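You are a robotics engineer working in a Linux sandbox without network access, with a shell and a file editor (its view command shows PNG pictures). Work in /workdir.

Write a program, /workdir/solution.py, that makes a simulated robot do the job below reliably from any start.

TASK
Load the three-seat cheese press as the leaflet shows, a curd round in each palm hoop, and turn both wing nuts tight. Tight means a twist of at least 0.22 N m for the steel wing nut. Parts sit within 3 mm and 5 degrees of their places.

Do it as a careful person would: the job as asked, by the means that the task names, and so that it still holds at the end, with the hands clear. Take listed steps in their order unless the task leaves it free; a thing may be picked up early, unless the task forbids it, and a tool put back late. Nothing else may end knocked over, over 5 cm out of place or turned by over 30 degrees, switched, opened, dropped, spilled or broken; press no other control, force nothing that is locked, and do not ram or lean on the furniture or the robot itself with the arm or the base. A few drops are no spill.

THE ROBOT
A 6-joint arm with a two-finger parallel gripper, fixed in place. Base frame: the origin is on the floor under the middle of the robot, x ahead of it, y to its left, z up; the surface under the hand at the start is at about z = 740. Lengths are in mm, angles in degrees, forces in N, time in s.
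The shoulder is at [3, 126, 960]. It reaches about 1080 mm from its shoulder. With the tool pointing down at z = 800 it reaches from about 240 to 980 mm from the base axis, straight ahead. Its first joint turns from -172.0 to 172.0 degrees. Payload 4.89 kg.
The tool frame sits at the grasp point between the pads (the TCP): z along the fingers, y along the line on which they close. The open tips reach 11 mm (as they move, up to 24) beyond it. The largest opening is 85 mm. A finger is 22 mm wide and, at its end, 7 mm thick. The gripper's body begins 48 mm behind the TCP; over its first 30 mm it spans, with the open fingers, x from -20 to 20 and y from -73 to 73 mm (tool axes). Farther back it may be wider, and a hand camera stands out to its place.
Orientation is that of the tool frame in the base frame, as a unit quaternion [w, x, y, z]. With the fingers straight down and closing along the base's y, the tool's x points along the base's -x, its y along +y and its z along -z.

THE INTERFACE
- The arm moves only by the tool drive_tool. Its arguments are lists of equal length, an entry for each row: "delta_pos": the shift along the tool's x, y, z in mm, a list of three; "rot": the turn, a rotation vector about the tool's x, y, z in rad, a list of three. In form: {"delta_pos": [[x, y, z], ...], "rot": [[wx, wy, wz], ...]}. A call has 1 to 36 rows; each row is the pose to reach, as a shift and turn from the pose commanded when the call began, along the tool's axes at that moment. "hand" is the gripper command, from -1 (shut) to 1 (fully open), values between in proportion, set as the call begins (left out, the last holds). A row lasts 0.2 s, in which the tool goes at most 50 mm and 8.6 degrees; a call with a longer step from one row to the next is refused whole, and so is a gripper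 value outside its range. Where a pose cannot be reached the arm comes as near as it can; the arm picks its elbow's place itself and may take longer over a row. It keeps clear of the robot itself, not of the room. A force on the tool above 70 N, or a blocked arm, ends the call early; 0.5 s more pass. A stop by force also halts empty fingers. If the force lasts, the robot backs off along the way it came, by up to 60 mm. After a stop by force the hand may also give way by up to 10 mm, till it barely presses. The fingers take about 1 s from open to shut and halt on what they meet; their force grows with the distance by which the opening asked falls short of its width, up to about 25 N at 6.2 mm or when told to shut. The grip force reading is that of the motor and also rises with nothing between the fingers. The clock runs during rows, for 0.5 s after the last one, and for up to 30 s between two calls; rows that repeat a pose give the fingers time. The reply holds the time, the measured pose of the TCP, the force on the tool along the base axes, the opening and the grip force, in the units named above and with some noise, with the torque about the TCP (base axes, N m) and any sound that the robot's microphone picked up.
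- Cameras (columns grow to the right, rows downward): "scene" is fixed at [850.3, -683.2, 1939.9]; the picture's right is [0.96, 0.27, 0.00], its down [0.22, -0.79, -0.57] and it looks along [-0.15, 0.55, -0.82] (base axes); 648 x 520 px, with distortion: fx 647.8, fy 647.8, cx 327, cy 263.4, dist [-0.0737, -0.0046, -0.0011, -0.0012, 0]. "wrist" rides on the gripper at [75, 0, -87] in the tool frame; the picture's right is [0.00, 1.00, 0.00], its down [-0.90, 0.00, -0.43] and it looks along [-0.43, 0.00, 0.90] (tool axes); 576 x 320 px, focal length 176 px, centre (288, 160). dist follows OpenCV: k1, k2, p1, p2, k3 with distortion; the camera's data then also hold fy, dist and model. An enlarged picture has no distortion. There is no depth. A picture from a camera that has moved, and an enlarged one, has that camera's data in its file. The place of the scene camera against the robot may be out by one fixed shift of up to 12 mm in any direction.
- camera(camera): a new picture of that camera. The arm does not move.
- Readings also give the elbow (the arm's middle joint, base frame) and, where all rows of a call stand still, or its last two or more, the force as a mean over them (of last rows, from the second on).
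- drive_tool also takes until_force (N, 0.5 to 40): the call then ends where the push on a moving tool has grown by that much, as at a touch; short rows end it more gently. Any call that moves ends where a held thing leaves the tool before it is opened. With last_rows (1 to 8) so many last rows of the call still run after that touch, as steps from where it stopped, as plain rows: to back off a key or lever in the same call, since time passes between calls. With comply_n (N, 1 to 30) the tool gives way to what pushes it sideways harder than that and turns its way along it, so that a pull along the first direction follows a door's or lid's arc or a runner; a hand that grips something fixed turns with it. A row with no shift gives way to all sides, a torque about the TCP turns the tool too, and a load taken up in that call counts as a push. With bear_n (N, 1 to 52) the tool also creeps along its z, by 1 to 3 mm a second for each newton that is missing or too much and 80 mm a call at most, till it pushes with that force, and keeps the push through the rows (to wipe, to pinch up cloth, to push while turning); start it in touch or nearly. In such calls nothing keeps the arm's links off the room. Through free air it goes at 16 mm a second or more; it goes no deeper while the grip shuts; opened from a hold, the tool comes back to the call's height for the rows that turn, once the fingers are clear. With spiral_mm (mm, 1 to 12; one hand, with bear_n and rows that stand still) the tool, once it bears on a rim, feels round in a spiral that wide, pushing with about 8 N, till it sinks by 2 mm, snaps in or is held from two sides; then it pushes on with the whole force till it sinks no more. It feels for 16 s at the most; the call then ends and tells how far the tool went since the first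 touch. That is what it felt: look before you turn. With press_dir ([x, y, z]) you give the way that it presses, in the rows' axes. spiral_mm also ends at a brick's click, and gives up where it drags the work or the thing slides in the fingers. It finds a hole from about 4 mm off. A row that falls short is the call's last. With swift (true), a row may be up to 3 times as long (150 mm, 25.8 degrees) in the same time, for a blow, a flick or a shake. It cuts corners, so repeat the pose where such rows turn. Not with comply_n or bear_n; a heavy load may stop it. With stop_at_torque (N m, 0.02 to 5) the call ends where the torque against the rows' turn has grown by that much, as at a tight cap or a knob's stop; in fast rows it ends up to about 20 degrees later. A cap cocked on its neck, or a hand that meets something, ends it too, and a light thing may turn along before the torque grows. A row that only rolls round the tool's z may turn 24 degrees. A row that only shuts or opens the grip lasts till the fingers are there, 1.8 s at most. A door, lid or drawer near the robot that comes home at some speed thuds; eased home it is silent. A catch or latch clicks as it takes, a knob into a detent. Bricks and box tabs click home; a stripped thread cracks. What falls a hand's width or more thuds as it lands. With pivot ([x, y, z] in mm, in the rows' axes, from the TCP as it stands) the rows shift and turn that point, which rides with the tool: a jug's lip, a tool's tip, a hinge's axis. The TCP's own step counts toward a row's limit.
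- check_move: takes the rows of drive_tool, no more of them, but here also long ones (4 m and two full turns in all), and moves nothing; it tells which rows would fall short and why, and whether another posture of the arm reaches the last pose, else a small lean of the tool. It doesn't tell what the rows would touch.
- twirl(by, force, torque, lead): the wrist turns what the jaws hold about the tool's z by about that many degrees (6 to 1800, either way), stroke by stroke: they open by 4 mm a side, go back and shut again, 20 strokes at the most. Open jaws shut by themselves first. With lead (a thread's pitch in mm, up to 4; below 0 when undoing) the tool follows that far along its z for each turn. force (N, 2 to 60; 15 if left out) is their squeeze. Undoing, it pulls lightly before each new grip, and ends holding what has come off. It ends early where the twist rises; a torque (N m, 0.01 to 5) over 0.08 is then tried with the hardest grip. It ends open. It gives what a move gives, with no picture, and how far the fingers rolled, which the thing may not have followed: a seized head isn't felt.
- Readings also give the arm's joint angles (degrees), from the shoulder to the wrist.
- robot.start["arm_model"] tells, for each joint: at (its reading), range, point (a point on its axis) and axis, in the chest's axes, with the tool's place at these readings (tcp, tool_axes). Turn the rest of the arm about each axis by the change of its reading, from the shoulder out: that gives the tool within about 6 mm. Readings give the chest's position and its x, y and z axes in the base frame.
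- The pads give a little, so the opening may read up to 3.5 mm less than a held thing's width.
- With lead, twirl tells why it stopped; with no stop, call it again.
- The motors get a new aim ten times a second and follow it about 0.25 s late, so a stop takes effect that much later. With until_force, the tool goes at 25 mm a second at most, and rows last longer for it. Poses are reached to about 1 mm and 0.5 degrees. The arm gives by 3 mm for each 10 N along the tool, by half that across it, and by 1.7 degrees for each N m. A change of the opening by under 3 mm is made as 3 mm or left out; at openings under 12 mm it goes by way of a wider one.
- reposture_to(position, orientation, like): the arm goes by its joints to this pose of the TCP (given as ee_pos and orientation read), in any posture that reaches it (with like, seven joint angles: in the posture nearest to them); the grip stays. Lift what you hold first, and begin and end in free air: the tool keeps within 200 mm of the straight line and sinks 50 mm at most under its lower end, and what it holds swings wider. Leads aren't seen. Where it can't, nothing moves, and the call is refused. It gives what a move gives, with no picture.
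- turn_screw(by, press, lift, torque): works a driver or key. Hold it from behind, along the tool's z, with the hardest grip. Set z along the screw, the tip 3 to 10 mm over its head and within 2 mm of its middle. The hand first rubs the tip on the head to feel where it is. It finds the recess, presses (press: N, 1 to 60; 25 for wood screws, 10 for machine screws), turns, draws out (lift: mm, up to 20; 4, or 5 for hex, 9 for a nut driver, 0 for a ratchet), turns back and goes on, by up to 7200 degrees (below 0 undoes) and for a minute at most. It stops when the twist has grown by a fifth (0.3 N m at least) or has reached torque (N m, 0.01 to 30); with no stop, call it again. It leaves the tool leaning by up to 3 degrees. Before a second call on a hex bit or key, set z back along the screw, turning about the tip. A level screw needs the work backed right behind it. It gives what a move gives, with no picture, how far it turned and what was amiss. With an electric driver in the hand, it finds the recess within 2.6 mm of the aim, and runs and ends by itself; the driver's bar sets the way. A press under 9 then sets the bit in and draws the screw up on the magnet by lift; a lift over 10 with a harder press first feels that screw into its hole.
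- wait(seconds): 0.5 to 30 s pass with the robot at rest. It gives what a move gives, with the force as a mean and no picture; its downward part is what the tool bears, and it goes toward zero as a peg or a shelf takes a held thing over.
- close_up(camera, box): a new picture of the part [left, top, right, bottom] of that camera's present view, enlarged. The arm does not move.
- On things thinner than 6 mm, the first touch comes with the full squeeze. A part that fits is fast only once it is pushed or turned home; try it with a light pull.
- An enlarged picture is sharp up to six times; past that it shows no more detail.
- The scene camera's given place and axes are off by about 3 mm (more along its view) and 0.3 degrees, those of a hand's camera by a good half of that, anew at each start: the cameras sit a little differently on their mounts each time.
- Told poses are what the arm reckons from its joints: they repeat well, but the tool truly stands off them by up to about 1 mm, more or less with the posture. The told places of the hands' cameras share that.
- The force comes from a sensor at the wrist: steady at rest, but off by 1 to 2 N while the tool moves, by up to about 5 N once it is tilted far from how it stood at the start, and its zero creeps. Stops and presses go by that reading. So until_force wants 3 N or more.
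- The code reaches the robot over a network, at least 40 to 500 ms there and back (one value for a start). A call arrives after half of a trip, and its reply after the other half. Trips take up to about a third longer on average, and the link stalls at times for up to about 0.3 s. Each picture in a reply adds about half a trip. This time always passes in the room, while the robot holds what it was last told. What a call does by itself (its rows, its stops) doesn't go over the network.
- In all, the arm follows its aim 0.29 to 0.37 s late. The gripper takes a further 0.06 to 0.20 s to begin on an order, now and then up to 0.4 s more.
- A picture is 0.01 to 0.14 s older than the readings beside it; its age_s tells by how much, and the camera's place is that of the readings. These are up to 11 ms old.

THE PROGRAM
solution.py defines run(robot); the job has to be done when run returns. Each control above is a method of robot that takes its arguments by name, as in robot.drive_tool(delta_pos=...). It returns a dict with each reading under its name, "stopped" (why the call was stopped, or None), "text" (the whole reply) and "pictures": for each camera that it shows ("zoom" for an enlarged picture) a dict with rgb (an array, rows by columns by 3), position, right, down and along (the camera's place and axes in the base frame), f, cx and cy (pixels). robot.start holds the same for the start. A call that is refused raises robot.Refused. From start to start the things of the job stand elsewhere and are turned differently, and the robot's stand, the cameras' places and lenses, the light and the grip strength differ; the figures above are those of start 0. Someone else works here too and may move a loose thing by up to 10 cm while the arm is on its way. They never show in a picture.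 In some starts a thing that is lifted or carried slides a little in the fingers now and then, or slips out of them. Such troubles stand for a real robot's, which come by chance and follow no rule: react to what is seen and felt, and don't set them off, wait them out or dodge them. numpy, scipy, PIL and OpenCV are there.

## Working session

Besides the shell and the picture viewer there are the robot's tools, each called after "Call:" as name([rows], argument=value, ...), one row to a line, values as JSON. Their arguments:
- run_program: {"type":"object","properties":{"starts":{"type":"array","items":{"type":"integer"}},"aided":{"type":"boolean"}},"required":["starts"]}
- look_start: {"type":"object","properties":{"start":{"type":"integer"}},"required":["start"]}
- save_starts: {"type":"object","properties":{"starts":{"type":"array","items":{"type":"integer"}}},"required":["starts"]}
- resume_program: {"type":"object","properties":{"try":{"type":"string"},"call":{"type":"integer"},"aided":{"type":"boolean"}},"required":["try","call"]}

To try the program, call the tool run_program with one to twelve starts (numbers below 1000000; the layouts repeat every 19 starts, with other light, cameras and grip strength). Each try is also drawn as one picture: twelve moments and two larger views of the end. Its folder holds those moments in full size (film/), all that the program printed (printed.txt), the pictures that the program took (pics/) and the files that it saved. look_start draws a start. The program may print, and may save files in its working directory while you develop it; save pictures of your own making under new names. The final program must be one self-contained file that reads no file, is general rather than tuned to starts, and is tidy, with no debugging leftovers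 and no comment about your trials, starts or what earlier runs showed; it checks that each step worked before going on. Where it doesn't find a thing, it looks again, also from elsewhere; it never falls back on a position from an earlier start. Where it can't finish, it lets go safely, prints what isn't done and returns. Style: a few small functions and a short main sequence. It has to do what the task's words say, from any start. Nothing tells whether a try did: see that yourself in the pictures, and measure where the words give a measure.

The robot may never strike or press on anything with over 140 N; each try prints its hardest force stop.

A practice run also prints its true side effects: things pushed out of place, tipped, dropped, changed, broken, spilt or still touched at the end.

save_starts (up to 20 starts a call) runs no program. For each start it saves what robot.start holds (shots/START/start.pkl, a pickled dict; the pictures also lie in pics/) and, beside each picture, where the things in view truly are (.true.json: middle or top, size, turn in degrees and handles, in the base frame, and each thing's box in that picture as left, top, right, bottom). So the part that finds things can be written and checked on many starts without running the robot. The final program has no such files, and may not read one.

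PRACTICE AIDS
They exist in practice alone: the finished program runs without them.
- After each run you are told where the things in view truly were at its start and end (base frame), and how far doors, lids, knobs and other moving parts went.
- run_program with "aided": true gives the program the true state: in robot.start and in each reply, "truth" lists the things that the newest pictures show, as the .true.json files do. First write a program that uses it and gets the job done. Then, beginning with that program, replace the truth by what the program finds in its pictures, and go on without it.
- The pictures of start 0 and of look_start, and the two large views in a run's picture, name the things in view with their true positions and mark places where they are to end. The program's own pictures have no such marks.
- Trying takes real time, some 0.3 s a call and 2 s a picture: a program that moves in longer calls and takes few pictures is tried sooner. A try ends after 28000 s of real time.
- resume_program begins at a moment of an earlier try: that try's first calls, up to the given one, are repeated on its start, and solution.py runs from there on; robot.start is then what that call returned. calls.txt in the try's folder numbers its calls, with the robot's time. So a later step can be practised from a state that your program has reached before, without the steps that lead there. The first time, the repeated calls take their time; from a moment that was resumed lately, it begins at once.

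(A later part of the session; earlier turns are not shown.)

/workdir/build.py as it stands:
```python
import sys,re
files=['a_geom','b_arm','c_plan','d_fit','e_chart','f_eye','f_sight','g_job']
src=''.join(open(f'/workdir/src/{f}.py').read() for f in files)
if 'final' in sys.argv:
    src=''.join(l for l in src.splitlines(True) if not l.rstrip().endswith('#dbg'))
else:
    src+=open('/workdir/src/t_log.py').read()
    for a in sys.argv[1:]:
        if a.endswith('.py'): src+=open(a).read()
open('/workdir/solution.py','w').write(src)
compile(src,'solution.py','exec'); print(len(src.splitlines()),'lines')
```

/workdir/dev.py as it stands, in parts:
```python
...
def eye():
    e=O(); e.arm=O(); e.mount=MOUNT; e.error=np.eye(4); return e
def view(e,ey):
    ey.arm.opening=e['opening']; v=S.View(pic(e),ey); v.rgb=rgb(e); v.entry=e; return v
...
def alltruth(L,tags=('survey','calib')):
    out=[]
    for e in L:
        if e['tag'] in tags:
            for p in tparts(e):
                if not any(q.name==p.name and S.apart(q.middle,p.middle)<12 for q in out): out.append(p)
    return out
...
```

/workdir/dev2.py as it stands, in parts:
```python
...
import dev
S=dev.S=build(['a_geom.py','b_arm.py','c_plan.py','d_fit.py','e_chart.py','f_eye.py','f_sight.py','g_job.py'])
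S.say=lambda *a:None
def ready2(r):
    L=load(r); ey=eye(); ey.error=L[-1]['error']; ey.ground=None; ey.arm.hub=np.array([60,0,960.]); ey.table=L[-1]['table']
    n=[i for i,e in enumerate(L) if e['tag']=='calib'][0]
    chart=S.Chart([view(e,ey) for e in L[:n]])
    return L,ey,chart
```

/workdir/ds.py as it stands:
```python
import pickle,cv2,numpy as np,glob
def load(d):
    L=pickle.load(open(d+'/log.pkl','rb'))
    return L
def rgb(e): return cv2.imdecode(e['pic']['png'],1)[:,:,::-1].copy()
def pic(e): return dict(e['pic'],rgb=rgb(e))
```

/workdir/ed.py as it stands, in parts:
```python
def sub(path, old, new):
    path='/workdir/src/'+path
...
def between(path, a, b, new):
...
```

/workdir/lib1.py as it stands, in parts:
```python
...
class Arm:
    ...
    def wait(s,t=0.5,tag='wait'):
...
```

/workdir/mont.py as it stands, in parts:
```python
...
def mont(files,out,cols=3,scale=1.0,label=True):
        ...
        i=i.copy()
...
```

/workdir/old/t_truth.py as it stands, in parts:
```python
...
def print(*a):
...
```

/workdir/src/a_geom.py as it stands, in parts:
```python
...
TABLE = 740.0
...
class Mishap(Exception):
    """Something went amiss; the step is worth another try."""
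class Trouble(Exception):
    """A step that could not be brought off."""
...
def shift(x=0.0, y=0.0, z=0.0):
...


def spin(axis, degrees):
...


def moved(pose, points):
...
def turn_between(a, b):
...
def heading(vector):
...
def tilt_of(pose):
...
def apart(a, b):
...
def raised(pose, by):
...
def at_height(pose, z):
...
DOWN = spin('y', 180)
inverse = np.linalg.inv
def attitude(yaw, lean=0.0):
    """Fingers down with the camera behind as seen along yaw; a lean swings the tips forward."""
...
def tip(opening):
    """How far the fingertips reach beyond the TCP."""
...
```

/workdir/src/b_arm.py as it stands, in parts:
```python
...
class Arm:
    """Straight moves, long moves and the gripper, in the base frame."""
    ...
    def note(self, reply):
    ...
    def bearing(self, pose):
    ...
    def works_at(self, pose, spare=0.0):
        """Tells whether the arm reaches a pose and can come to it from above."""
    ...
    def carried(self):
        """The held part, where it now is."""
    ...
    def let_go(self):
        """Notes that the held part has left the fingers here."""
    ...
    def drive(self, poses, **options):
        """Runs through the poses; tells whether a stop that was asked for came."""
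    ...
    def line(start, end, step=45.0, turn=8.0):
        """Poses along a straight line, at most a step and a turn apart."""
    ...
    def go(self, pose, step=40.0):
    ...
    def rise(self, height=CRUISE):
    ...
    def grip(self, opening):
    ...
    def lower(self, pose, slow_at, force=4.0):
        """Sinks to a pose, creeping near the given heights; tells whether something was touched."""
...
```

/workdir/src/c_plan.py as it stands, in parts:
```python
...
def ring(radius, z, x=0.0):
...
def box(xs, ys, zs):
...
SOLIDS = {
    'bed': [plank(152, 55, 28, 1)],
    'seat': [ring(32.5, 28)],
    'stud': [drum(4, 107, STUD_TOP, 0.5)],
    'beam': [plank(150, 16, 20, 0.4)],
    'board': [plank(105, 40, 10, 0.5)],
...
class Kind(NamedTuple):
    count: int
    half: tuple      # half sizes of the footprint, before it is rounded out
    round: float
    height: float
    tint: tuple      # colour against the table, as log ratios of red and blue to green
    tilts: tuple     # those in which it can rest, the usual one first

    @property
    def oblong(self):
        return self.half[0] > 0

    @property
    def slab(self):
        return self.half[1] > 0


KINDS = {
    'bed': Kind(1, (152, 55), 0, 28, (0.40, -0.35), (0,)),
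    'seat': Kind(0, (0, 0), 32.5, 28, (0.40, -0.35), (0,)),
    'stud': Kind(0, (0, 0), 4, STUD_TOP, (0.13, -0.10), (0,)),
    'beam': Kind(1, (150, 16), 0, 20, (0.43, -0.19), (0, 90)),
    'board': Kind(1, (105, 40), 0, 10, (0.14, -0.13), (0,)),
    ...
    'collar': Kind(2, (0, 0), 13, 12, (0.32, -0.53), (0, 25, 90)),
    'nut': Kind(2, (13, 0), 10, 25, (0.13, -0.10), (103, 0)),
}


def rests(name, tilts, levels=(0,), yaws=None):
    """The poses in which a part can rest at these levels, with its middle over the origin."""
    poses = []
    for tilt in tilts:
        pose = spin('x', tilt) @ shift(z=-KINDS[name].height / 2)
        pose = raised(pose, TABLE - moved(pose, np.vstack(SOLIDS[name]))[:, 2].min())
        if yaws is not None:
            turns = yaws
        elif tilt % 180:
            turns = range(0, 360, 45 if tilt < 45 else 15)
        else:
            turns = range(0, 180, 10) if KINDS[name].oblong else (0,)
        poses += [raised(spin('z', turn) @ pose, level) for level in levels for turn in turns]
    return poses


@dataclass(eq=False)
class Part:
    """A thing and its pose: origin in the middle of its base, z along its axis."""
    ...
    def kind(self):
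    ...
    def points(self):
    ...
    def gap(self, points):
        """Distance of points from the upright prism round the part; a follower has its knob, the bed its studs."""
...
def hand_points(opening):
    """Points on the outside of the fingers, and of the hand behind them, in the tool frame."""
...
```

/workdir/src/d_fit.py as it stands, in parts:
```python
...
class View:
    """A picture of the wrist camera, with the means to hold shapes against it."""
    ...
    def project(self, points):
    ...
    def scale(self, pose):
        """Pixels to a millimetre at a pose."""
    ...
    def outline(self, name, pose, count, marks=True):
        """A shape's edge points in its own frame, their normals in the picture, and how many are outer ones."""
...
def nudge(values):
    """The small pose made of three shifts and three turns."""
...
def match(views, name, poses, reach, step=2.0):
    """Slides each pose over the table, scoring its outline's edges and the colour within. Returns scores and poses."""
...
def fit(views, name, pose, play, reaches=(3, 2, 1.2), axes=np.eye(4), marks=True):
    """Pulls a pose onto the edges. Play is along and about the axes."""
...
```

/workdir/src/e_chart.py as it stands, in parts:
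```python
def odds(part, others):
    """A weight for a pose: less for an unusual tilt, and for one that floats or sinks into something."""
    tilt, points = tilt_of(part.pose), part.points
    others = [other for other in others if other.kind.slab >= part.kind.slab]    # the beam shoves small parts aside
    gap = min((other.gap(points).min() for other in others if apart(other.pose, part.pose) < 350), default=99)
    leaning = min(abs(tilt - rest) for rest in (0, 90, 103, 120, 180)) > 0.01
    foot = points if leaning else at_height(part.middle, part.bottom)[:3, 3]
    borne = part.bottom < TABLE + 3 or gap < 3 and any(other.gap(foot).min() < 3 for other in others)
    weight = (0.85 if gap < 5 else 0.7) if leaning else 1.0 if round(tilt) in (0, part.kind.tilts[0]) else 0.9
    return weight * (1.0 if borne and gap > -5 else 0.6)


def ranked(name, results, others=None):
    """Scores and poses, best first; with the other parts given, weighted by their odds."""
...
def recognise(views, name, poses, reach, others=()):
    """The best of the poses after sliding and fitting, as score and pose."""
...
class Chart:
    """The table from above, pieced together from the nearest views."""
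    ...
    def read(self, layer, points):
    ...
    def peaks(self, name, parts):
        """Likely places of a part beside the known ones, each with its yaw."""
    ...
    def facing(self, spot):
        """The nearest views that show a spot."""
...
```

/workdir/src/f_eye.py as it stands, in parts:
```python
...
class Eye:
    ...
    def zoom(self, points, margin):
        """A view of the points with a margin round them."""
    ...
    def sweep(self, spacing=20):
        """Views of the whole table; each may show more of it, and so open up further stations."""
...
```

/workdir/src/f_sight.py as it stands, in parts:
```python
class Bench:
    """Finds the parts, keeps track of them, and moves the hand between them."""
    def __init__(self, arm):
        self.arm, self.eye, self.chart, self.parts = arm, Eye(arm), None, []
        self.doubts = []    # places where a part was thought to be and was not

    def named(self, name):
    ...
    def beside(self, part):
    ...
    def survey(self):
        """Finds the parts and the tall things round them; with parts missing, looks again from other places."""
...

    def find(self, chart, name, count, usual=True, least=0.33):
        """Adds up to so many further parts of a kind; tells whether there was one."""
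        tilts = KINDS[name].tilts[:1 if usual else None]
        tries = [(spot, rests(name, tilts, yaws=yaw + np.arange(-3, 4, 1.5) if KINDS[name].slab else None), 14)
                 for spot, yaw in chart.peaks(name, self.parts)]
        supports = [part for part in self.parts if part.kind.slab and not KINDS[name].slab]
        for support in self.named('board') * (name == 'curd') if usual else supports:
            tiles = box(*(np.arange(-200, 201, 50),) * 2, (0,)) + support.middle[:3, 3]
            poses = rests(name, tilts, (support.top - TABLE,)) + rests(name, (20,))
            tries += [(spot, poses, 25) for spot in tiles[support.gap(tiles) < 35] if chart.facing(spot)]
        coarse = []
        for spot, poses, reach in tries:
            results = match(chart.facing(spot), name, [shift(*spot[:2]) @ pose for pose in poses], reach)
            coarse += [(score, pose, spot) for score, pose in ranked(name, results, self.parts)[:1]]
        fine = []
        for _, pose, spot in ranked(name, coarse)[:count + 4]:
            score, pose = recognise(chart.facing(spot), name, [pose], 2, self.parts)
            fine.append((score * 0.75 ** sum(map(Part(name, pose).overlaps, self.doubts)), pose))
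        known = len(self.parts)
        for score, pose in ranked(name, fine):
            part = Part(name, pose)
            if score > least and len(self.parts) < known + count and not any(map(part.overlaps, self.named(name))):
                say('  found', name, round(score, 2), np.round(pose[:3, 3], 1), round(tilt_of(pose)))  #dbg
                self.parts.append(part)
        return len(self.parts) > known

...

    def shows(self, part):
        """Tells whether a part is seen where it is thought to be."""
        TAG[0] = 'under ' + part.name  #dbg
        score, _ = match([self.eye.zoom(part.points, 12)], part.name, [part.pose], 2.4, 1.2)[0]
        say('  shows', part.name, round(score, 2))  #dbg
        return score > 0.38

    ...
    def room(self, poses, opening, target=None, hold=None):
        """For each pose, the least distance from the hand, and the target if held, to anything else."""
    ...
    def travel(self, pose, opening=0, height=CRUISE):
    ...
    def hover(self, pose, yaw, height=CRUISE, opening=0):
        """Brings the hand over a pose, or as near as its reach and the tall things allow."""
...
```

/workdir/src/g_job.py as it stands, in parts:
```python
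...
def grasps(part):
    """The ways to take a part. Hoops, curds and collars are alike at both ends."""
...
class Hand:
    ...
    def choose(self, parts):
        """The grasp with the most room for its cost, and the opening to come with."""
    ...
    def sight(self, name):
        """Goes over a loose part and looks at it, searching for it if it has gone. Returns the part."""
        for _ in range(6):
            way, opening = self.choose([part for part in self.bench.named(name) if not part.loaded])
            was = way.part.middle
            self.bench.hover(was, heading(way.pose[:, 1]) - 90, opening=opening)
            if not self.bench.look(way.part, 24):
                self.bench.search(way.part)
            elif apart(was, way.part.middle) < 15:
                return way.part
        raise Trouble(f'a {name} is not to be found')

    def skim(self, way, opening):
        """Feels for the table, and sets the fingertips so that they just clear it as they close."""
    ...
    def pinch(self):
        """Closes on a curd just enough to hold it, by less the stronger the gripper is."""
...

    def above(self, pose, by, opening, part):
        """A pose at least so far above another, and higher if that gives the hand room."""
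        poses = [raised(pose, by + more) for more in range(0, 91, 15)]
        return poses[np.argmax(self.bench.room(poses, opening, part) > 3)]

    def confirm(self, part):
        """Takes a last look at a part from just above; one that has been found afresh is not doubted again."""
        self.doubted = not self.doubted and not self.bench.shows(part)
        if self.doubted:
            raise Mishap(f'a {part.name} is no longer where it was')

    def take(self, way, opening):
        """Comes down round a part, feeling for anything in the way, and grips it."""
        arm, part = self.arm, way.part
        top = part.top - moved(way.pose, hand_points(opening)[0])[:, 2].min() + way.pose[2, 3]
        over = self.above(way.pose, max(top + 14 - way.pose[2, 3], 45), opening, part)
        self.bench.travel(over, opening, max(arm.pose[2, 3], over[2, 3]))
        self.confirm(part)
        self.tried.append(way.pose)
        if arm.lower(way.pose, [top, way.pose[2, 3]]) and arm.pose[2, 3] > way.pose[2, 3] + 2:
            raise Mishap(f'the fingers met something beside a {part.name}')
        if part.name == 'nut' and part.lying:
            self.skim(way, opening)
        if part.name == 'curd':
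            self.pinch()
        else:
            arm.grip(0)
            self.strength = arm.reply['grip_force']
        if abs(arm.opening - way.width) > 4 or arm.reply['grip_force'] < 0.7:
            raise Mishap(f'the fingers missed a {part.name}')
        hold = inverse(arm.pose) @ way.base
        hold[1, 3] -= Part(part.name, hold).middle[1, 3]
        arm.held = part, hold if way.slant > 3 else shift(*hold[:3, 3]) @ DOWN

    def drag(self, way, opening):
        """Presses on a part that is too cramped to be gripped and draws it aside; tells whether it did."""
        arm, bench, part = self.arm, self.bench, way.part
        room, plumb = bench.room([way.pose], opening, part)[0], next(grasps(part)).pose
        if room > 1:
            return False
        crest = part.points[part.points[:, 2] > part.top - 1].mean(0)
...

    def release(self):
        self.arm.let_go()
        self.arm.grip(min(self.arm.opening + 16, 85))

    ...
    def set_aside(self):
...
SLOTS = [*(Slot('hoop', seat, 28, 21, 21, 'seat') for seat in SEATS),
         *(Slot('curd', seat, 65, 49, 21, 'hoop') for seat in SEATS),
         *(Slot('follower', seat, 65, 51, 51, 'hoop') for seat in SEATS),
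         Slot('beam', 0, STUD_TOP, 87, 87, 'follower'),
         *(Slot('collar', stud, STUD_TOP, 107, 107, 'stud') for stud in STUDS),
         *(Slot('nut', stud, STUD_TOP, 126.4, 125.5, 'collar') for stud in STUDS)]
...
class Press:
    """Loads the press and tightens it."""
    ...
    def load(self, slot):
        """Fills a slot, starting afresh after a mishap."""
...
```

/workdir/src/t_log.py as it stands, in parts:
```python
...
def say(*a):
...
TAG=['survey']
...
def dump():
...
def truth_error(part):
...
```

```bash
cd /workdir && python - <<'E'
from ed import *
sub('c_plan.py', '''def rests(name, tilts, levels=(0,), yaws=None):
    """The poses in which a part can rest at these levels, with its middle over the origin."""
    poses = []
    for tilt in tilts:
        pose = spin('x', tilt) @ shift(z=-KINDS[name].height / 2)
''', '''def rests(name, tilts, levels=(0,), yaws=None):
    """The poses in which a part can rest at these levels, with its middle over the origin."""
    poses = []
    for tilt, roll in [(tilt, 0) for tilt in tilts] + ASKEW * (name == 'nut' and len(tilts) > 1):
        pose = spin('XZ', (tilt, roll)) @ shift(z=-KINDS[name].height / 2)
''')
sub('c_plan.py', '''    'nut': Kind(2, (13, 0), 10, 25, (0.13, -0.10), (103, 0)),
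}
''', '''    'nut': Kind(2, (13, 0), 10, 25, (0.13, -0.10), (103, 0)),
}
# tilt and roll of a nut that leans on something or stands on the edge of a wing
ASKEW = [(95, 40), (95, -40), (80, 70), (80, -70), (50, 90), (50, 0), (150, 0)]
''')
sub('c_plan.py', '''    @property
    def middle(self):
''', '''    @property
    def askew(self):
        return self.name == 'nut' and (abs(self.pose[2, 0]) > 0.3 or abs(abs(tilt_of(self.pose) - 51) - 51) > 25)

    @property
    def middle(self):
''')
between('g_job.py', '''    def above(self, pose, by, opening, part):''', '''    def release(self):''', '''    def above(self, pose, by, opening, part):
        """A pose at least so far above another, and higher if that gives the hand room."""
        poses = [raised(pose, by + more) for more in range(0, 91, 15)]
        return poses[np.argmax(self.bench.room(poses, opening, part) > 3)]

    def roomiest(self, poses, opening, part):
        """Of the tool's poses, the one with the most room for its turn and lean."""
        turns = [np.linalg.norm(turn_between(self.arm.pose, pose)) + tilt_of(pose @ DOWN) / 10 for pose in poses]
        return poses[np.argmax(np.minimum(self.bench.room(poses, opening, part), 8) - turns)]

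    def confirm(self, part):
        """Takes a last look at a part from just above; one that has been found afresh is not doubted again."""
        self.doubted = not self.doubted and not self.bench.shows(part)
        if self.doubted:
            raise Mishap(f'a {part.name} is no longer where it was')

    def descend(self, pose, opening, part):
        """Comes down round a part, feeling for anything in the way."""
        arm, top = self.arm, part.top - moved(pose, hand_points(opening)[0])[:, 2].min() + pose[2, 3]
        over = self.above(pose, max(top + 14 - pose[2, 3], 45), opening, part)
        self.bench.travel(over, opening, max(arm.pose[2, 3], over[2, 3]))
        self.confirm(part)
        self.tried.append(pose)
        if arm.lower(pose, [top, pose[2, 3]]) and arm.pose[2, 3] > pose[2, 3] + 2:
            raise Mishap(f'the fingers met something beside a {part.name}')

    def take(self, way, opening):
        """Grips a part, and notes how it sits in the fingers."""
        arm, part = self.arm, way.part
        self.descend(way.pose, opening, part)
        if part.name == 'nut' and part.lying:
            self.skim(way, opening)
        if part.name == 'curd':
            self.pinch()
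        else:
            arm.grip(0)
            self.strength = arm.reply['grip_force']
        if abs(arm.opening - way.width) > 4 or arm.reply['grip_force'] < 0.7:
            raise Mishap(f'the fingers missed a {part.name}')
        hold = inverse(arm.pose) @ way.base
        hold[1, 3] -= Part(part.name, hold).middle[1, 3]
        arm.held = part, hold if way.slant > 3 else shift(*hold[:3, 3]) @ DOWN

    def extract(self, part):
        """Grips a small part from any side that has room, however it then sits, and lays it in the open."""
        arm, middle = self.arm, part.middle[:3, 3]
        opening = min(2 * np.linalg.norm((part.points - middle)[:, :2], axis=1).max() + 8, 85)
        spot = shift(*middle[:2], max(middle[2] - 13, part.bottom + 3))
        poses = [raised(spot, abs(lean) / 5) @ attitude(yaw, lean) @ shift(aside, 0, -tip(0))
                 for lean in (0, 15, -15, 30, -30) for yaw in range(0, 360, 15) for aside in (0, 4, -4)]
        poses = [pose for pose in poses if arm.works_at(pose)]
        if not poses:
            raise Trouble(f'a {part.name} is out of reach')
        pose = self.roomiest(poses, opening, part)
        say('  extract', part.name, 'room', np.round(self.bench.room([pose], opening, part)), 'lean', round(tilt_of(pose @ DOWN)), 'opening', round(opening))  #dbg
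        self.descend(pose, opening, part)
        arm.grip(0)
        say('  extract width', arm.opening)  #dbg
        if arm.opening < 2:
            raise Mishap(f'the fingers missed a {part.name}')
        arm.held = part, shift(z=tip(0) + 12) @ DOWN
        self.set_aside()

    def drag(self, way, opening):
        """Presses on the beam and draws it to where there is room to grip it."""
        arm, bench, part, plumb = self.arm, self.bench, way.part, next(grasps(way.part)).pose
        crest = part.points[part.points[:, 2] > part.top - 1].mean(0)
        steps = np.vstack([ring(far, 0)[::2] for far in (20, 40, 60)])
        rooms = np.maximum(*(bench.room([shift(*step) @ plumb @ spin('z', turn) for step in steps], opening, part)
                             for turn in (0, 180)))
        rooms = np.minimum(rooms, bench.chart.read(bench.chart.bare, crest + steps) - 30)
        slide = shift(*steps[np.argmax(np.minimum(rooms, 15) - np.linalg.norm(steps, axis=1) / 8)])
        poses = [shift(*crest) @ attitude(yaw, lean) @ shift(z=-tip(0))
                 for lean in (0, 25, -25) for yaw in range(0, 360, 15)]
        poses = [pose for pose in poses if arm.works_at(pose) and arm.works_at(slide @ pose)]
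        if poses and rooms.max() > 4:
            pose = self.roomiest(poses, 0, part)
            say('  drag', np.round(slide[:3, 3]), 'room', np.round(bench.room([pose], 0, part)), 'lean', round(tilt_of(pose @ DOWN)))  #dbg
            bench.travel(self.above(pose, 20, 0, part), 1)
            arm.lower(raised(pose, -14), [pose[2, 3]])
            pressed = raised(arm.pose, -2)
            arm.drive([pressed] * 2 + arm.line(pressed, slide @ pressed, 4))
            part.pose = slide @ part.pose
            arm.rise()

    def fetch(self, name):
        """Ends with a part of this kind square in the fingers."""
        for attempt in range(6):
            way, opening = self.choose([self.sight(name)])
            cramped = attempt < 3 and self.bench.room([way.pose], opening, way.part)[0] < 1
            if cramped and name == 'beam':
                self.drag(way, opening)
            elif way.part.askew or cramped and name != 'curd' and (way.part.lying or name == 'nut'):
                self.extract(way.part)
            else:
                self.take(way, opening)
                if way.slant <= 3:
                    return
                self.set_aside()
        raise Mishap(f'a {name} does not stand upright')

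''')
E
grep -n 'def release' -B3 -A4 src/g_job.py; cat ed.py; python build.py; sed -n 1,40p dev2.py
```

```text
213-                self.set_aside()
214-        raise Mishap(f'a {name} does not stand upright')
215-
216:    def release(self):
217-        self.arm.let_go()
218-        self.arm.grip(min(self.arm.opening + 16, 85))
219-
220-    def resting(self):
def sub(path, old, new):
    path='/workdir/src/'+path
    s=open(path).read(); assert s.count(old)==1, (path, old, s.count(old)); open(path,'w').write(s.replace(old,new))
def between(path, a, b, new):
    path='/workdir/src/'+path
    s=open(path).read(); i=s.index(a); j=s.index(b,i) if b else len(s); open(path,'w').write(s[:i]+new+s[j:])
1625 lines
from dev import *
import dev
S=dev.S=build(['a_geom.py','b_arm.py','c_plan.py','d_fit.py','e_chart.py','f_eye.py','f_sight.py','g_job.py'])
S.say=lambda *a:None
def ready2(r):
    L=load(r); ey=eye(); ey.error=L[-1]['error']; ey.ground=None; ey.arm.hub=np.array([60,0,960.]); ey.table=L[-1]['table']
    n=[i for i,e in enumerate(L) if e['tag']=='calib'][0]
    chart=S.Chart([view(e,ey) for e in L[:n]])
    return L,ey,chart
```

```bash
cd /workdir && python - <<'E'
from ed import *
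sub('c_plan.py', '''        return self.name == 'nut' and (abs(self.pose[2, 0]) > 0.3 or abs(abs(tilt_of(self.pose) - 51) - 51) > 25)
''', '''        tilt = tilt_of(self.pose)
        return self.name == 'nut' and (abs(self.pose[2, 0]) > 0.3 or min(tilt, abs(tilt - 103)) > 25)
''')
E
grep -n 'def ' dev.py; cat > t50.py <<'E'
from dev2 import *
import json,time
def desc(p): return np.round(p.middle[:3,3],1).tolist(),'tilt',round(S.tilt_of(p.pose)),'xz',round(p.pose[2,0],2),'askew',p.askew
def look(v,mid,others,levels=(0,)):
    t=time.time()
    poses=[S.shift(*mid)@p for p in S.rests('nut',S.KINDS['nut'].tilts,levels)]
    sc,pose=S.recognise([v],'nut',poses,24,others); print('look',round(sc,2),*desc(S.Part('nut',pose)),round(time.time()-t,1),'s')
def find(vs,parts):
    t=time.time(); b=S.Bench.__new__(S.Bench); b.parts=list(parts); b.doubts=[]; F=[]; S.say=lambda *a:F.append(a)
    ok=b.find(S.Chart(vs),'nut',1,False,0.2); print('find',F,ok and desc(b.parts[-1]),round(time.time()-t,1),'s')
L,ey,chart=ready2('runs/041_start218'); P=[p for p in alltruth(L[:10]) if p.name!='nut']
look(view(L[11],ey),(570,470),P); find([view(e,ey) for e in L[12:14]],P)
fs=sorted(glob.glob('runs/046_start321/pics/*_zoom.png'))
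def V(k,op):
    p=json.load(open(fs[k][:-3]+'json')); p['rgb']=cv2.imread(fs[k])[:,:,::-1].copy(); ey.arm.opening=op; return S.View(p,ey)
ey.error=np.eye(4); ey.ground=None; ey.table=np.float32([[[200,-900]],[[1000,-900]],[[1000,500]],[[200,500]]]); S.Chart([V(k,85) for k in range(5)])
bed=S.shift(503,-201,740)@S.spin('z',-95); P=[S.Part('bed',bed),S.Part('beam',S.raised(bed,87))]+[S.Part('hoop',bed@S.shift(x,0,21)) for x in S.SEATS]
look(V(113,60),(590,-100),P,(0,28)); find([V(114,85),V(115,85)],P)
E
python t50.py
```

```text
6:def build(files):
13:def eye():
15:def view(e,ey):
17:def tparts(e):
27:def draw(v,items,reach=1.2,up=2,marks=True):
34:def calibrated(L):
38:def vals(T): 
43:def alltruth(L,tags=('survey','calib')):
50:def ready(r):
look 0.39 [581.0, 484.9, 758.2] tilt 90 xz -0.69 askew True 0.7 s
find [('  found', 'nut', np.float64(0.31), array([728.3, 563.4, 758.2]), 97)] ([735.7, 553.5, 756.8], 'tilt', 97, 'xz', np.float64(-0.6), 'askew', np.True_) 37.2 s
look 0.29 [578.4, -100.3, 756.5] tilt 50 xz 0.77 askew True 1.3 s
find [('  found', 'nut', np.float64(0.44), array([ 488. , -349.9,  847. ]), 0)] ([488.0, -349.9, 859.5], 'tilt', 0, 'xz', np.float64(0.0), 'askew', np.False_) 39.1 s
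```

```bash
cd /workdir && sed -n 27,33p dev.py && cat >> t50.py <<'E'
E
cat > t51.py <<'E'
exec(open('t50.py').read().split("L,ey,chart=")[0])
from mont import mont
ims=[]
def probe(vs,mid,others,label):
    poses=[S.shift(*mid)@p for p in S.rests('nut',S.KINDS['nut'].tilts)]
    res=S.ranked('nut',S.match(vs,'nut',poses,10))
    print(label,'coarse',[(round(float(s),2),round(S.tilt_of(p)),round(p[2,0],1)) for s,p in res[:4]])
    out=[]
    for s,p in res[:4]:
        for play in ((5,5,5,8,8,10),(5,5,5,20,20,20)):
            q=S.fit(vs,'nut',p,play,(4,3,2,1.2)); out.append((S.match(vs,'nut',[q],0,1.2)[0][0],q))
    print('   fitted',[round(float(s),2) for s,_ in out])
    s,q=max(out,key=lambda o:o[0]); print('   best',round(s,2),'odds',S.odds(S.Part('nut',q),others),*desc(S.Part('nut',q)),'bottom',round(S.Part('nut',q).bottom))
    for v in vs:
        im=np.clip(np.exp(np.dstack([v.image[...,1]+v.image[...,2],v.image[...,2],v.image[...,0]+v.image[...,2]]))-10,0,255).astype(np.uint8)
        c=v.project(S.Part('nut',q).middle[None,:3,3])[0]; k=6/v.scale(q)
        M=np.array([[k,0,160-k*c[0]],[0,k,160-k*c[1]]]); im=cv2.warpAffine(im,M,(320,320),flags=cv2.INTER_CUBIC)
        for x,y in v.project(S.moved(q,v.outline('nut',q,100)[0])): cv2.circle(im,(int(k*(x-c[0])+160),int(k*(y-c[1])+160)),1,(0,0,255),-1)
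        ims.append(im)
L,ey,chart=ready2('runs/041_start218'); P=[p for p in alltruth(L[:10]) if p.name!='nut']
probe([view(L[11],ey)],(582,483),P,'218 look'); vs=[view(e,ey) for e in L[12:14]]; probe(vs,(582,483),P,'218 search')
print([np.round(s[:2]).tolist() for s,_ in S.Chart(vs).peaks('nut',P)][:8])
fs=sorted(glob.glob('runs/046_start321/pics/*_zoom.png'))
def V(k,op):
    p=json.load(open(fs[k][:-3]+'json')); p['rgb']=cv2.imread(fs[k])[:,:,::-1].copy(); ey.arm.opening=op; return S.View(p,ey)
ey.error=np.eye(4); ey.ground=None; ey.table=np.float32([[[200,-900]],[[1000,-900]],[[1000,500]],[[200,500]]]); S.Chart([V(k,85) for k in range(5)])
bed=S.shift(503,-201,740)@S.spin('z',-95); P=[S.Part('bed',bed),S.Part('beam',S.raised(bed,87))]+[S.Part('hoop',bed@S.shift(x,0,21)) for x in S.SEATS]
probe([V(113,60)],(581,-103),P,'321 look'); vs=[V(114,85),V(115,85)]; probe(vs,(581,-103),P,'321 search')
print([np.round(s[:2]).tolist() for s,_ in S.Chart(vs).peaks('nut',P)][:8])
mont(ims,'tmp/m.png',6)
E
python t51.py
```

```text
def draw(v,items,reach=1.2,up=2,marks=True):
    im=cv2.resize(v.rgb[:,:,::-1],None,fx=up,fy=up,interpolation=cv2.INTER_CUBIC)
    m=cv2.resize(v.open,None,fx=up,fy=up,interpolation=cv2.INTER_NEAREST); im[...,0]=np.where(m<.5,np.minimum(im[...,0].astype(int)+60,255),im[...,0])
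    for name,pose in items:
        P,N,_=v.outline(name,pose,200,marks)
        for q in (v.project(S.moved(pose,P))+.5)*up-.5: cv2.circle(im,(int(round(q[0]*4)),int(round(q[1]*4))),4,(0,0,255),-1,cv2.LINE_AA,2)
    return im
218 look coarse [(0.41, 95, np.float64(-0.6)), (0.35, 50, np.float64(0.8)), (0.33, 50, np.float64(0.8)), (0.33, 95, np.float64(-0.6))]
   fitted [0.56, 0.55, 0.36, 0.39, 0.37, 0.37, 0.56, 0.56]
   best 0.56 odds 0.7 [580.0, 484.2, 759.3] tilt 86 xz -0.67 askew True bottom 743
218 search coarse [(0.39, 50, np.float64(0.8)), (0.29, 50, np.float64(0.8)), (0.27, 80, np.float64(-0.9)), (0.27, 80, np.float64(-0.9))]
   fitted [0.43, 0.4, 0.35, 0.34, 0.39, 0.4, 0.3, 0.27]
   best 0.43 odds 0.7 [581.2, 483.2, 754.6] tilt 63 xz 0.88 askew True bottom 735
[[826.0, 417.0], [580.0, 483.0], [186.0, 648.0], [570.0, 696.0], [594.0, 702.0], [540.0, 702.0], [510.0, 717.0], [912.0, 639.0]]
321 look coarse [(0.3, 95, np.float64(-0.6)), (0.29, 50, np.float64(0.8)), (0.29, 80, np.float64(-0.9)), (0.29, 150, np.float64(0.0))]
   fitted [0.27, 0.3, 0.38, 0.38, 0.31, 0.32, 0.32, 0.33]
   best 0.38 odds 0.85 [578.3, -100.7, 757.2] tilt 47 xz 0.72 askew True bottom 741
321 search coarse [(0.25, 80, np.float64(-0.9)), (0.22, 80, np.float64(-0.9)), (0.2, 80, np.float64(0.9)), (0.2, 95, np.float64(-0.6))]
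   fitted [0.3, 0.29, 0.24, 0.23, 0.18, 0.18, 0.2, 0.2]
   best 0.3 odds 0.7 [581.7, -102.1, 756.1] tilt 70 xz -0.88 askew True bottom 736
[[962.0, -93.0], [464.0, -438.0], [452.0, -492.0], [581.0, -102.0], [518.0, 9.0], [872.0, -75.0], [452.0, 3.0], [512.0, 192.0]]
```

View /workdir/tmp/m.png

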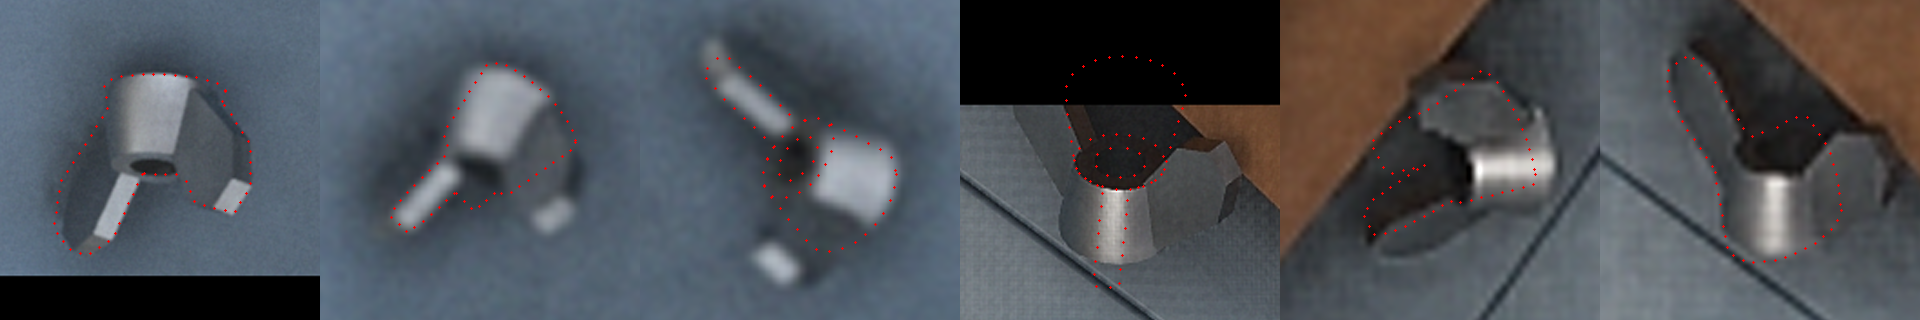

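```bash
cd /workdir && sed -e "s/^from mont import mont/from mont import mont\nimport sys\nD=int(sys.argv[1]); S.ASKEW=[(t,r) for t in range(D,180,D) for r in range(-90,90,D)]/" -e "s/S.rests('nut',S.KINDS\['nut'\].tilts)/S.rests('nut',S.KINDS['nut'].tilts,yaws=range(0,360,D))/" -e "s/res\[:4\]/res[:6]/g" -e "s/^    res=/    t=time.time(); res=/" -e "s/print(label,'coarse',/print(label,len(poses),round(time.time()-t,1),'coarse',/" -e "s/round(p\[2,0\],1))/round(float(p[2,0]),1))/" t51.py > t52.py && python t52.py 20 | grep -v '^\[\['
```

```text
218 look 1332 1.0 coarse [(0.42, 100, -0.8), (0.36, 60, 0.7), (0.36, 120, -0.8), (0.34, 140, 0.3), (0.34, 60, 0.8), (0.34, 60, -0.7)]
   fitted [0.54, 0.53, 0.43, 0.43, 0.37, 0.36, 0.37, 0.38, 0.65, 0.65, 0.29, 0.23]
   best 0.65 odds 0.7 [581.4, 483.0, 756.5] tilt 52 xz 0.7 askew True bottom 741
218 search 1332 2.0 coarse [(0.37, 60, 0.7), (0.36, 60, -0.9), (0.35, 140, -0.6), (0.32, 60, 0.8), (0.32, 40, -0.6), (0.32, 120, -0.4)]
   fitted [0.45, 0.43, 0.41, 0.39, 0.35, 0.37, 0.42, 0.44, 0.34, 0.43, 0.32, 0.31]
   best 0.45 odds 0.7 [581.7, 483.4, 754.3] tilt 56 xz 0.71 askew True bottom 738
321 look 1332 1.1 coarse [(0.39, 140, 0.3), (0.39, 100, -0.9), (0.36, 140, 0.5), (0.36, 60, -0.9), (0.35, 60, -0.9), (0.34, 160, -0.3)]
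   fitted [0.55, 0.55, 0.3, 0.28, 0.58, 0.58, 0.38, 0.42, 0.48, 0.52, 0.38, 0.37]
   best 0.58 odds 0.85 [579.3, -99.9, 755.6] tilt 139 xz 0.39 askew True bottom 738
321 search 1332 2.1 coarse [(0.29, 100, -0.9), (0.28, 140, -0.6), (0.25, 60, -0.8), (0.25, 100, -1.0), (0.24, 120, -0.7), (0.24, 100, 0.9)]
   fitted [0.26, 0.26, 0.27, 0.29, 0.25, 0.24, 0.24, 0.21, 0.28, 0.28, 0.19, 0.19]
   best 0.29 odds 0.85 [578.8, -101.8, 763.1] tilt 134 xz -0.72 askew True bottom 741
```

View /workdir/tmp/m.png

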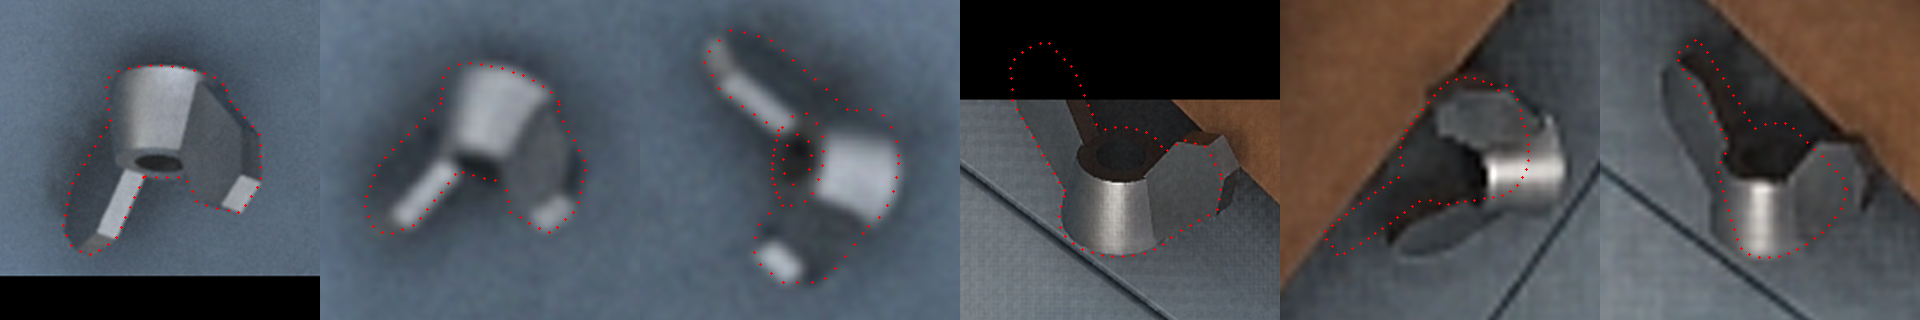

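```bash
cd /workdir && cat > t53.py <<'E'
from dev2 import *
from scipy.spatial import ConvexHull, Delaunay
for name in ('nut','follower','collar'):
    sol=S.SOLIDS[name]; P=np.vstack(sol)
    g=np.random.default_rng(0).uniform(P.min(0),P.max(0),(200000,3)); ins=np.any([Delaunay(s).find_simplex(g)>=0 for s in sol],0)
    if name!='follower': ins&=np.hypot(g[:,0],g[:,1])>(4 if name=='nut' else 5.9)
    com=g[ins].mean(0); com[:2]=0
    H=ConvexHull(P); out=set()
    for eq,s in zip(H.equations,H.simplices):
        n=eq[:3]; d=-(com@n+eq[3]); q=com+d*n
        w=np.linalg.lstsq(np.vstack([P[s].T,np.ones(3)]),np.r_[q,1],rcond=None)[0]
        if w.min()>-0.03:
            up=-n; out.add((round(np.degrees(np.arccos(up[2]))),round(np.degrees(np.arctan2(abs(up[0]),abs(up[1])))) if name=='nut' else 0,round(float(d+(S.KINDS[name].height/2-com[2])*up[2]),1)))
    print(name,np.round(com,1),sorted(out))
E
python t53.py
```

```text
nut [0.  0.  9.5] [(0, 0, 12.5), (47, 76, 15.8), (47, 77, 15.8), (47, 85, 15.8), (47, 86, 15.8), (47, 90, 15.8), (49, 67, 15.7), (49, 68, 15.7), (101, 4, 7.4), (101, 5, 7.4), (101, 9, 7.5), (114, 0, 7.0), (180, 0, 12.5)]
follower [ 0.   0.  11.9] [(0, 0, 18.0), (90, 0, 25.4), (121, 0, 19.4), (180, 0, 18.0)]
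collar [0.  0.  5.8] [(0, 0, 6.0), (90, 0, 12.9), (180, 0, 5.5)]
```

```bash
cd /workdir && python - <<'E'
from ed import *
sub('c_plan.py', '''# tilt and roll of a nut that leans on something or stands on the edge of a wing
ASKEW = [(95, 40), (95, -40), (80, 70), (80, -70), (50, 90), (50, 0), (150, 0)]
''', '''# tilt and roll of a nut that stands on its wings or leans on something
ASKEW = [(51, 65), (51, -65), (51, 90), (180, 0), (95, 35), (95, -35), (60, 0), (145, 0)]
''')
sub('e_chart.py', "(0, 90, 103, 120, 180)", "(0, 51, 90, 103, 120, 180)")
E
sed -i "s/^look(V(113,60)/P+=[S.Part('nut',bed@S.shift(130,0,125))]\nlook(V(113,60)/" t50.py; python t50.py; python t51.py | grep -v '^\[\['
```

```text
look 0.57 [581.7, 483.2, 755.9] tilt 51 xz 0.7 askew True 0.8 s
find [('  found', 'nut', np.float64(0.33), array([670.4, 775.5, 765. ]), 180)] ([670.4, 775.5, 752.5], 'tilt', 180, 'xz', np.float64(0.0), 'askew', np.True_) 38.9 s
look 0.33 [578.3, -100.6, 756.5] tilt 47 xz 0.72 askew True 1.6 s
find [('  found', 'nut', np.float64(0.37), array([ 773.5, -342.5,  765. ]), 180)] ([773.5, -342.5, 752.5], 'tilt', 180, 'xz', np.float64(0.0), 'askew', np.True_) 39.2 s
218 look coarse [(0.49, 51, np.float64(0.7)), (0.36, 51, np.float64(-0.7)), (0.36, 51, np.float64(-0.7)), (0.35, 51, np.float64(0.7))]
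   fitted [0.65, 0.63, 0.35, 0.33, 0.31, 0.33, 0.43, 0.47]
   best 0.65 odds 0.7 [581.5, 483.0, 755.7] tilt 52 xz 0.7 askew True bottom 740
218 search coarse [(0.43, 51, np.float64(0.7)), (0.42, 51, np.float64(0.8)), (0.31, 51, np.float64(-0.7)), (0.3, 51, np.float64(0.7))]
   fitted [0.42, 0.42, 0.43, 0.42, 0.32, 0.35, 0.3, 0.29]
   best 0.43 odds 0.7 [580.7, 482.3, 757.2] tilt 53 xz 0.78 askew True bottom 740
321 look coarse [(0.32, 95, np.float64(-0.6)), (0.3, 145, np.float64(0.0)), (0.29, 95, np.float64(0.6)), (0.29, 51, np.float64(0.8))]
   fitted [0.25, 0.25, 0.29, 0.28, 0.3, 0.3, 0.38, 0.38]
   best 0.38 odds 0.85 [578.3, -100.7, 756.8] tilt 46 xz 0.72 askew True bottom 741
321 search coarse [(0.22, 51, np.float64(-0.7)), (0.21, 95, np.float64(-0.6)), (0.19, 51, np.float64(0.7)), (0.18, 0, np.float64(0.0))]
   fitted [0.26, 0.27, 0.2, 0.21, 0.19, 0.2, 0.2, 0.2]
   best 0.27 odds 0.7 [581.9, -100.7, 749.7] tilt 51 xz -0.69 askew True bottom 734
```

View /workdir/tmp/m.png

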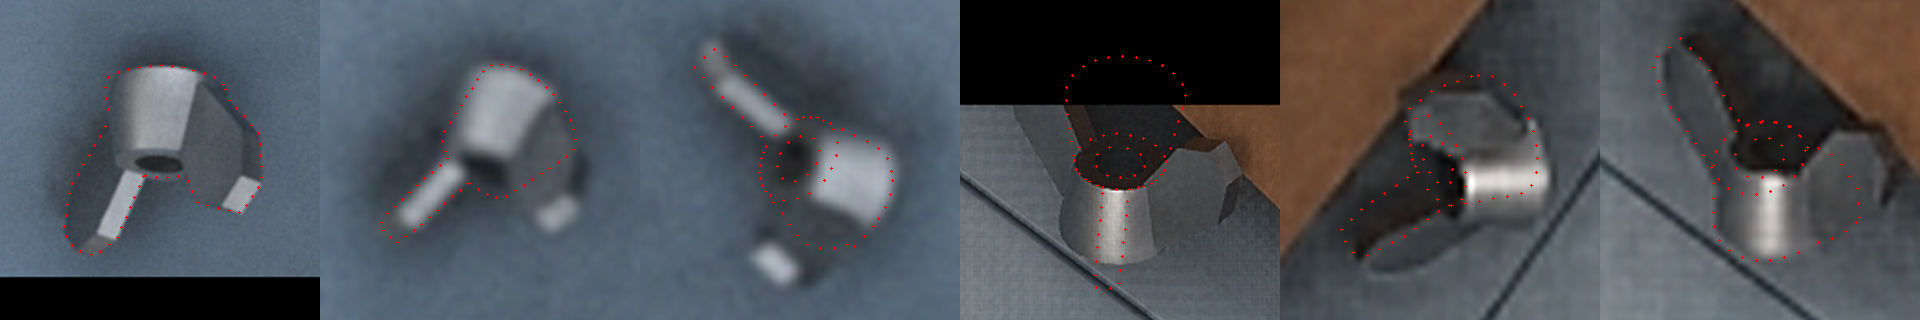

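```bash
cd /workdir && python - <<'E'
from ed import *
sub('c_plan.py', '''# tilt and roll of a nut that stands on its wings or leans on something
ASKEW = [(51, 65), (51, -65), (51, 90), (180, 0), (95, 35), (95, -35), (60, 0), (145, 0)]
''', '''# tilt and roll of a nut that stands on the edge of a wing or leans on something
ASKEW = [(51, 65), (51, -65), (95, 45), (95, -45)]
''')
sub('c_plan.py', '''@dataclass(eq=False)
class Part:''', '''def tumbles(levels):
    """Poses of a nut turned every way, a little over these levels."""
    turns = [spin('ZXZ', angles) for angles in box(range(0, 360, 20), range(30, 170, 20), range(-80, 91, 20))]
    return [shift(z=TABLE + level + 15) @ turn @ shift(z=-12.5) for level in levels for turn in turns]


@dataclass(eq=False)
class Part:''')
sub('f_sight.py', '''        self.doubts = []    # places where a part was thought to be and was not
''', '')
between('f_sight.py', '''    def find(self, chart, name, count''', '''    def shows(self, part):''', '''    def candidates(self, chart, name, count, usual):
        """Likely further parts of a kind and their scores, best first."""
        tilts = KINDS[name].tilts[:1 if usual else None]
        tries = [(spot, rests(name, tilts, yaws=yaw + np.arange(-3, 4, 1.5) if KINDS[name].slab else None), 14)
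                 for spot, yaw in chart.peaks(name, self.parts)]
        supports = [part for part in self.parts if part.kind.slab and not KINDS[name].slab]
        for support in self.named('board') * (name == 'curd') if usual else supports:
            tiles = box(*(np.arange(-200, 201, 50),) * 2, (0,)) + support.middle[:3, 3]
            poses = rests(name, tilts, (support.top - TABLE,)) + rests(name, (20,))
            tries += [(spot, poses, 25) for spot in tiles[support.gap(tiles) < 35] if chart.facing(spot)]
        coarse, found = [], []
        for spot, poses, reach in tries:
            results = match(chart.facing(spot), name, [shift(*spot[:2]) @ pose for pose in poses], reach)
            coarse += [(score, pose, spot) for score, pose in ranked(name, results, self.parts)[:1]]
        fine = [recognise(chart.facing(spot), name, [pose], 2, self.parts)
                for _, pose, spot in ranked(name, coarse)[:count + 4]]
        for score, pose in ranked(name, fine):
            if not any(map(Part(name, pose).overlaps, self.parts + [part for _, part in found])):
                found.append((score, Part(name, pose)))
        return found

    def find(self, chart, name, count, usual=True):
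        """Adds up to so many further parts of a kind; tells whether there was one."""
        found = [part for score, part in self.candidates(chart, name, count, usual)[:count] if score > 0.33]
        for part in found: say('  found', name, np.round(part.pose[:3, 3], 1), round(tilt_of(part.pose)))  #dbg
        self.parts += found
        return bool(found)

    def surround(self, part):
        """Two wide views of the place of a part."""
        views = []
        for turn in (-45, 45):
            self.hover(part.middle, self.arm.bearing(part.pose) + turn, TABLE + 270, 85)
            TAG[0] = 'search ' + part.name  #dbg
            views.append(self.eye.zoom(part.points, 150))
        return views

    def search(self, part):
        """Finds a part that is not where it was: round that place first, then all over the table."""
        say('  search', part.name, np.round(part.pose[:3, 3]))  #dbg
        self.parts.remove(part)
        for spacing in (0, 18, 11):
            chart = Chart(self.eye.sweep(spacing) if spacing else self.surround(part))
            options = [(score - apart(found.pose, part.pose) / 1500, found)
                       for score, found in self.candidates(chart, part.name, 12, False) if score > 0.15]
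            say('  candidates', [(round(float(s), 2), np.round(f.middle[:3, 3]).tolist()) for s, f in ranked(part.name, options)[:4]])  #dbg
            for _, found in ranked(part.name, options)[:3]:
                across = heading(found.pose[:, 0]) if found.kind.slab else self.arm.bearing(found.pose)
                self.hover(found.middle, across)
                if self.look(found, 24):
                    self.parts.append(found)
                    return found
        raise Trouble(f'a {part.name} is lost')

    def look(self, part, reach):
        """Refines a loose part's pose from where the hand is; tells whether it is there."""
        TAG[0] = 'far ' + part.name  #dbg
        view, middle, others = self.eye.zoom(part.points, reach + 10), part.middle, self.beside(part)
        levels = [0] + [other.top - TABLE for other in others
                        if other.kind.slab and other.gap(at_height(middle, TABLE)[:3, 3]) < reach]
        yaws = heading(middle[:, 0]) + np.arange(-6, 7) if part.kind.slab else None
        for poses in [rests(part.name, part.kind.tilts, levels, yaws)] + [tumbles(levels)] * (part.name == 'nut'):
            poses = [shift(*middle[:2, 3]) @ pose for pose in poses] + [part.pose]
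            score, pose = recognise([view], part.name, poses, reach, others)
            say('  look', part.name, round(score, 2), np.round(pose[:3, 3], 1), 'tilt', round(tilt_of(pose)), 'moved', round(apart(pose, part.pose), 1), truth_error(Part(part.name, pose)))  #dbg
            if score > 0.4 and not any(map(Part(part.name, pose).overlaps, others)):
                part.pose = pose
                return True
        return False

''')
sub('f_sight.py', "[tumbles(levels)] * (part.name == 'nut'):", "([tumbles(levels)] if part.name == 'nut' else []):")
sub('g_job.py', '''                self.bench.search(way.part)
            elif apart''', '''                return self.bench.search(way.part)
            if apart''')
E
cat > storm2.py <<'E'

_insert = Press.insert
_state = {'count': {}, 'rng': None}
MOST = {'hoop': 1, 'curd': 1, 'follower': 1, 'beam': 0, 'collar': 2, 'nut': 3}
def insert(self, slot, turn):
    rng, arm = _state['rng'], self.arm
    if _state['count'].get(slot, 0) < MOST[slot.name] and rng.random() < (0.9 if slot.name == 'nut' else 0.5):
        _state['count'][slot] = _state['count'].get(slot, 0) + 1
        over = raised(self.goal(slot, turn), max(slot.rim + 12, 58) - slot.release)
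        rows = arm.line(arm.pose, over, 4)
        goal = rows[rng.integers(len(rows) // 5, len(rows))]
        lean = nudge([0, 0, 0, *rng.normal(0, 3, 2), 0])
        arm.go(goal @ lean, 25)
        say('  DROPPED', slot.name, np.round((inverse(self.bench.bed.pose) @ arm.carried().pose)[:3, 3]))
        with suppress(Exception):
            arm.note(arm.robot.drive_tool(delta_pos=[[0, 0, 0]] * 2, rot=[[0, 0, 0]] * 2, hand=min(arm.opening + 14, 85) / 42.5 - 1))
        arm.let_go()
        arm.note(arm.robot.wait(seconds=1))
        arm.go(goal)
        raise Mishap('dropped for practice')
    _insert(self, slot, turn)
Press.insert = insert

def run(robot):
    np.set_printoptions(suppress=True)
    _state['rng'] = np.random.default_rng(int(robot.start['pictures']['wrist']['rgb'].sum()))
    bench = Bench(Arm(robot)); press = Press(bench)
    global print
    print = lambda *a: None if 'practice' in str(a) else builtins.print(*a)
    try:
        bench.survey()
        for slot in SLOTS:
            press.load(slot)
        print('loaded; drops', sum(_state['count'].values()))
    except (Trouble, Mishap) as trouble:
        print('Stopped', trouble, slot, 'drops', sum(_state['count'].values()))
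    finally:
        dump()
E
grep -n doubts src/*.py; python build.py storm2.py
```

```text
1684 lines
```

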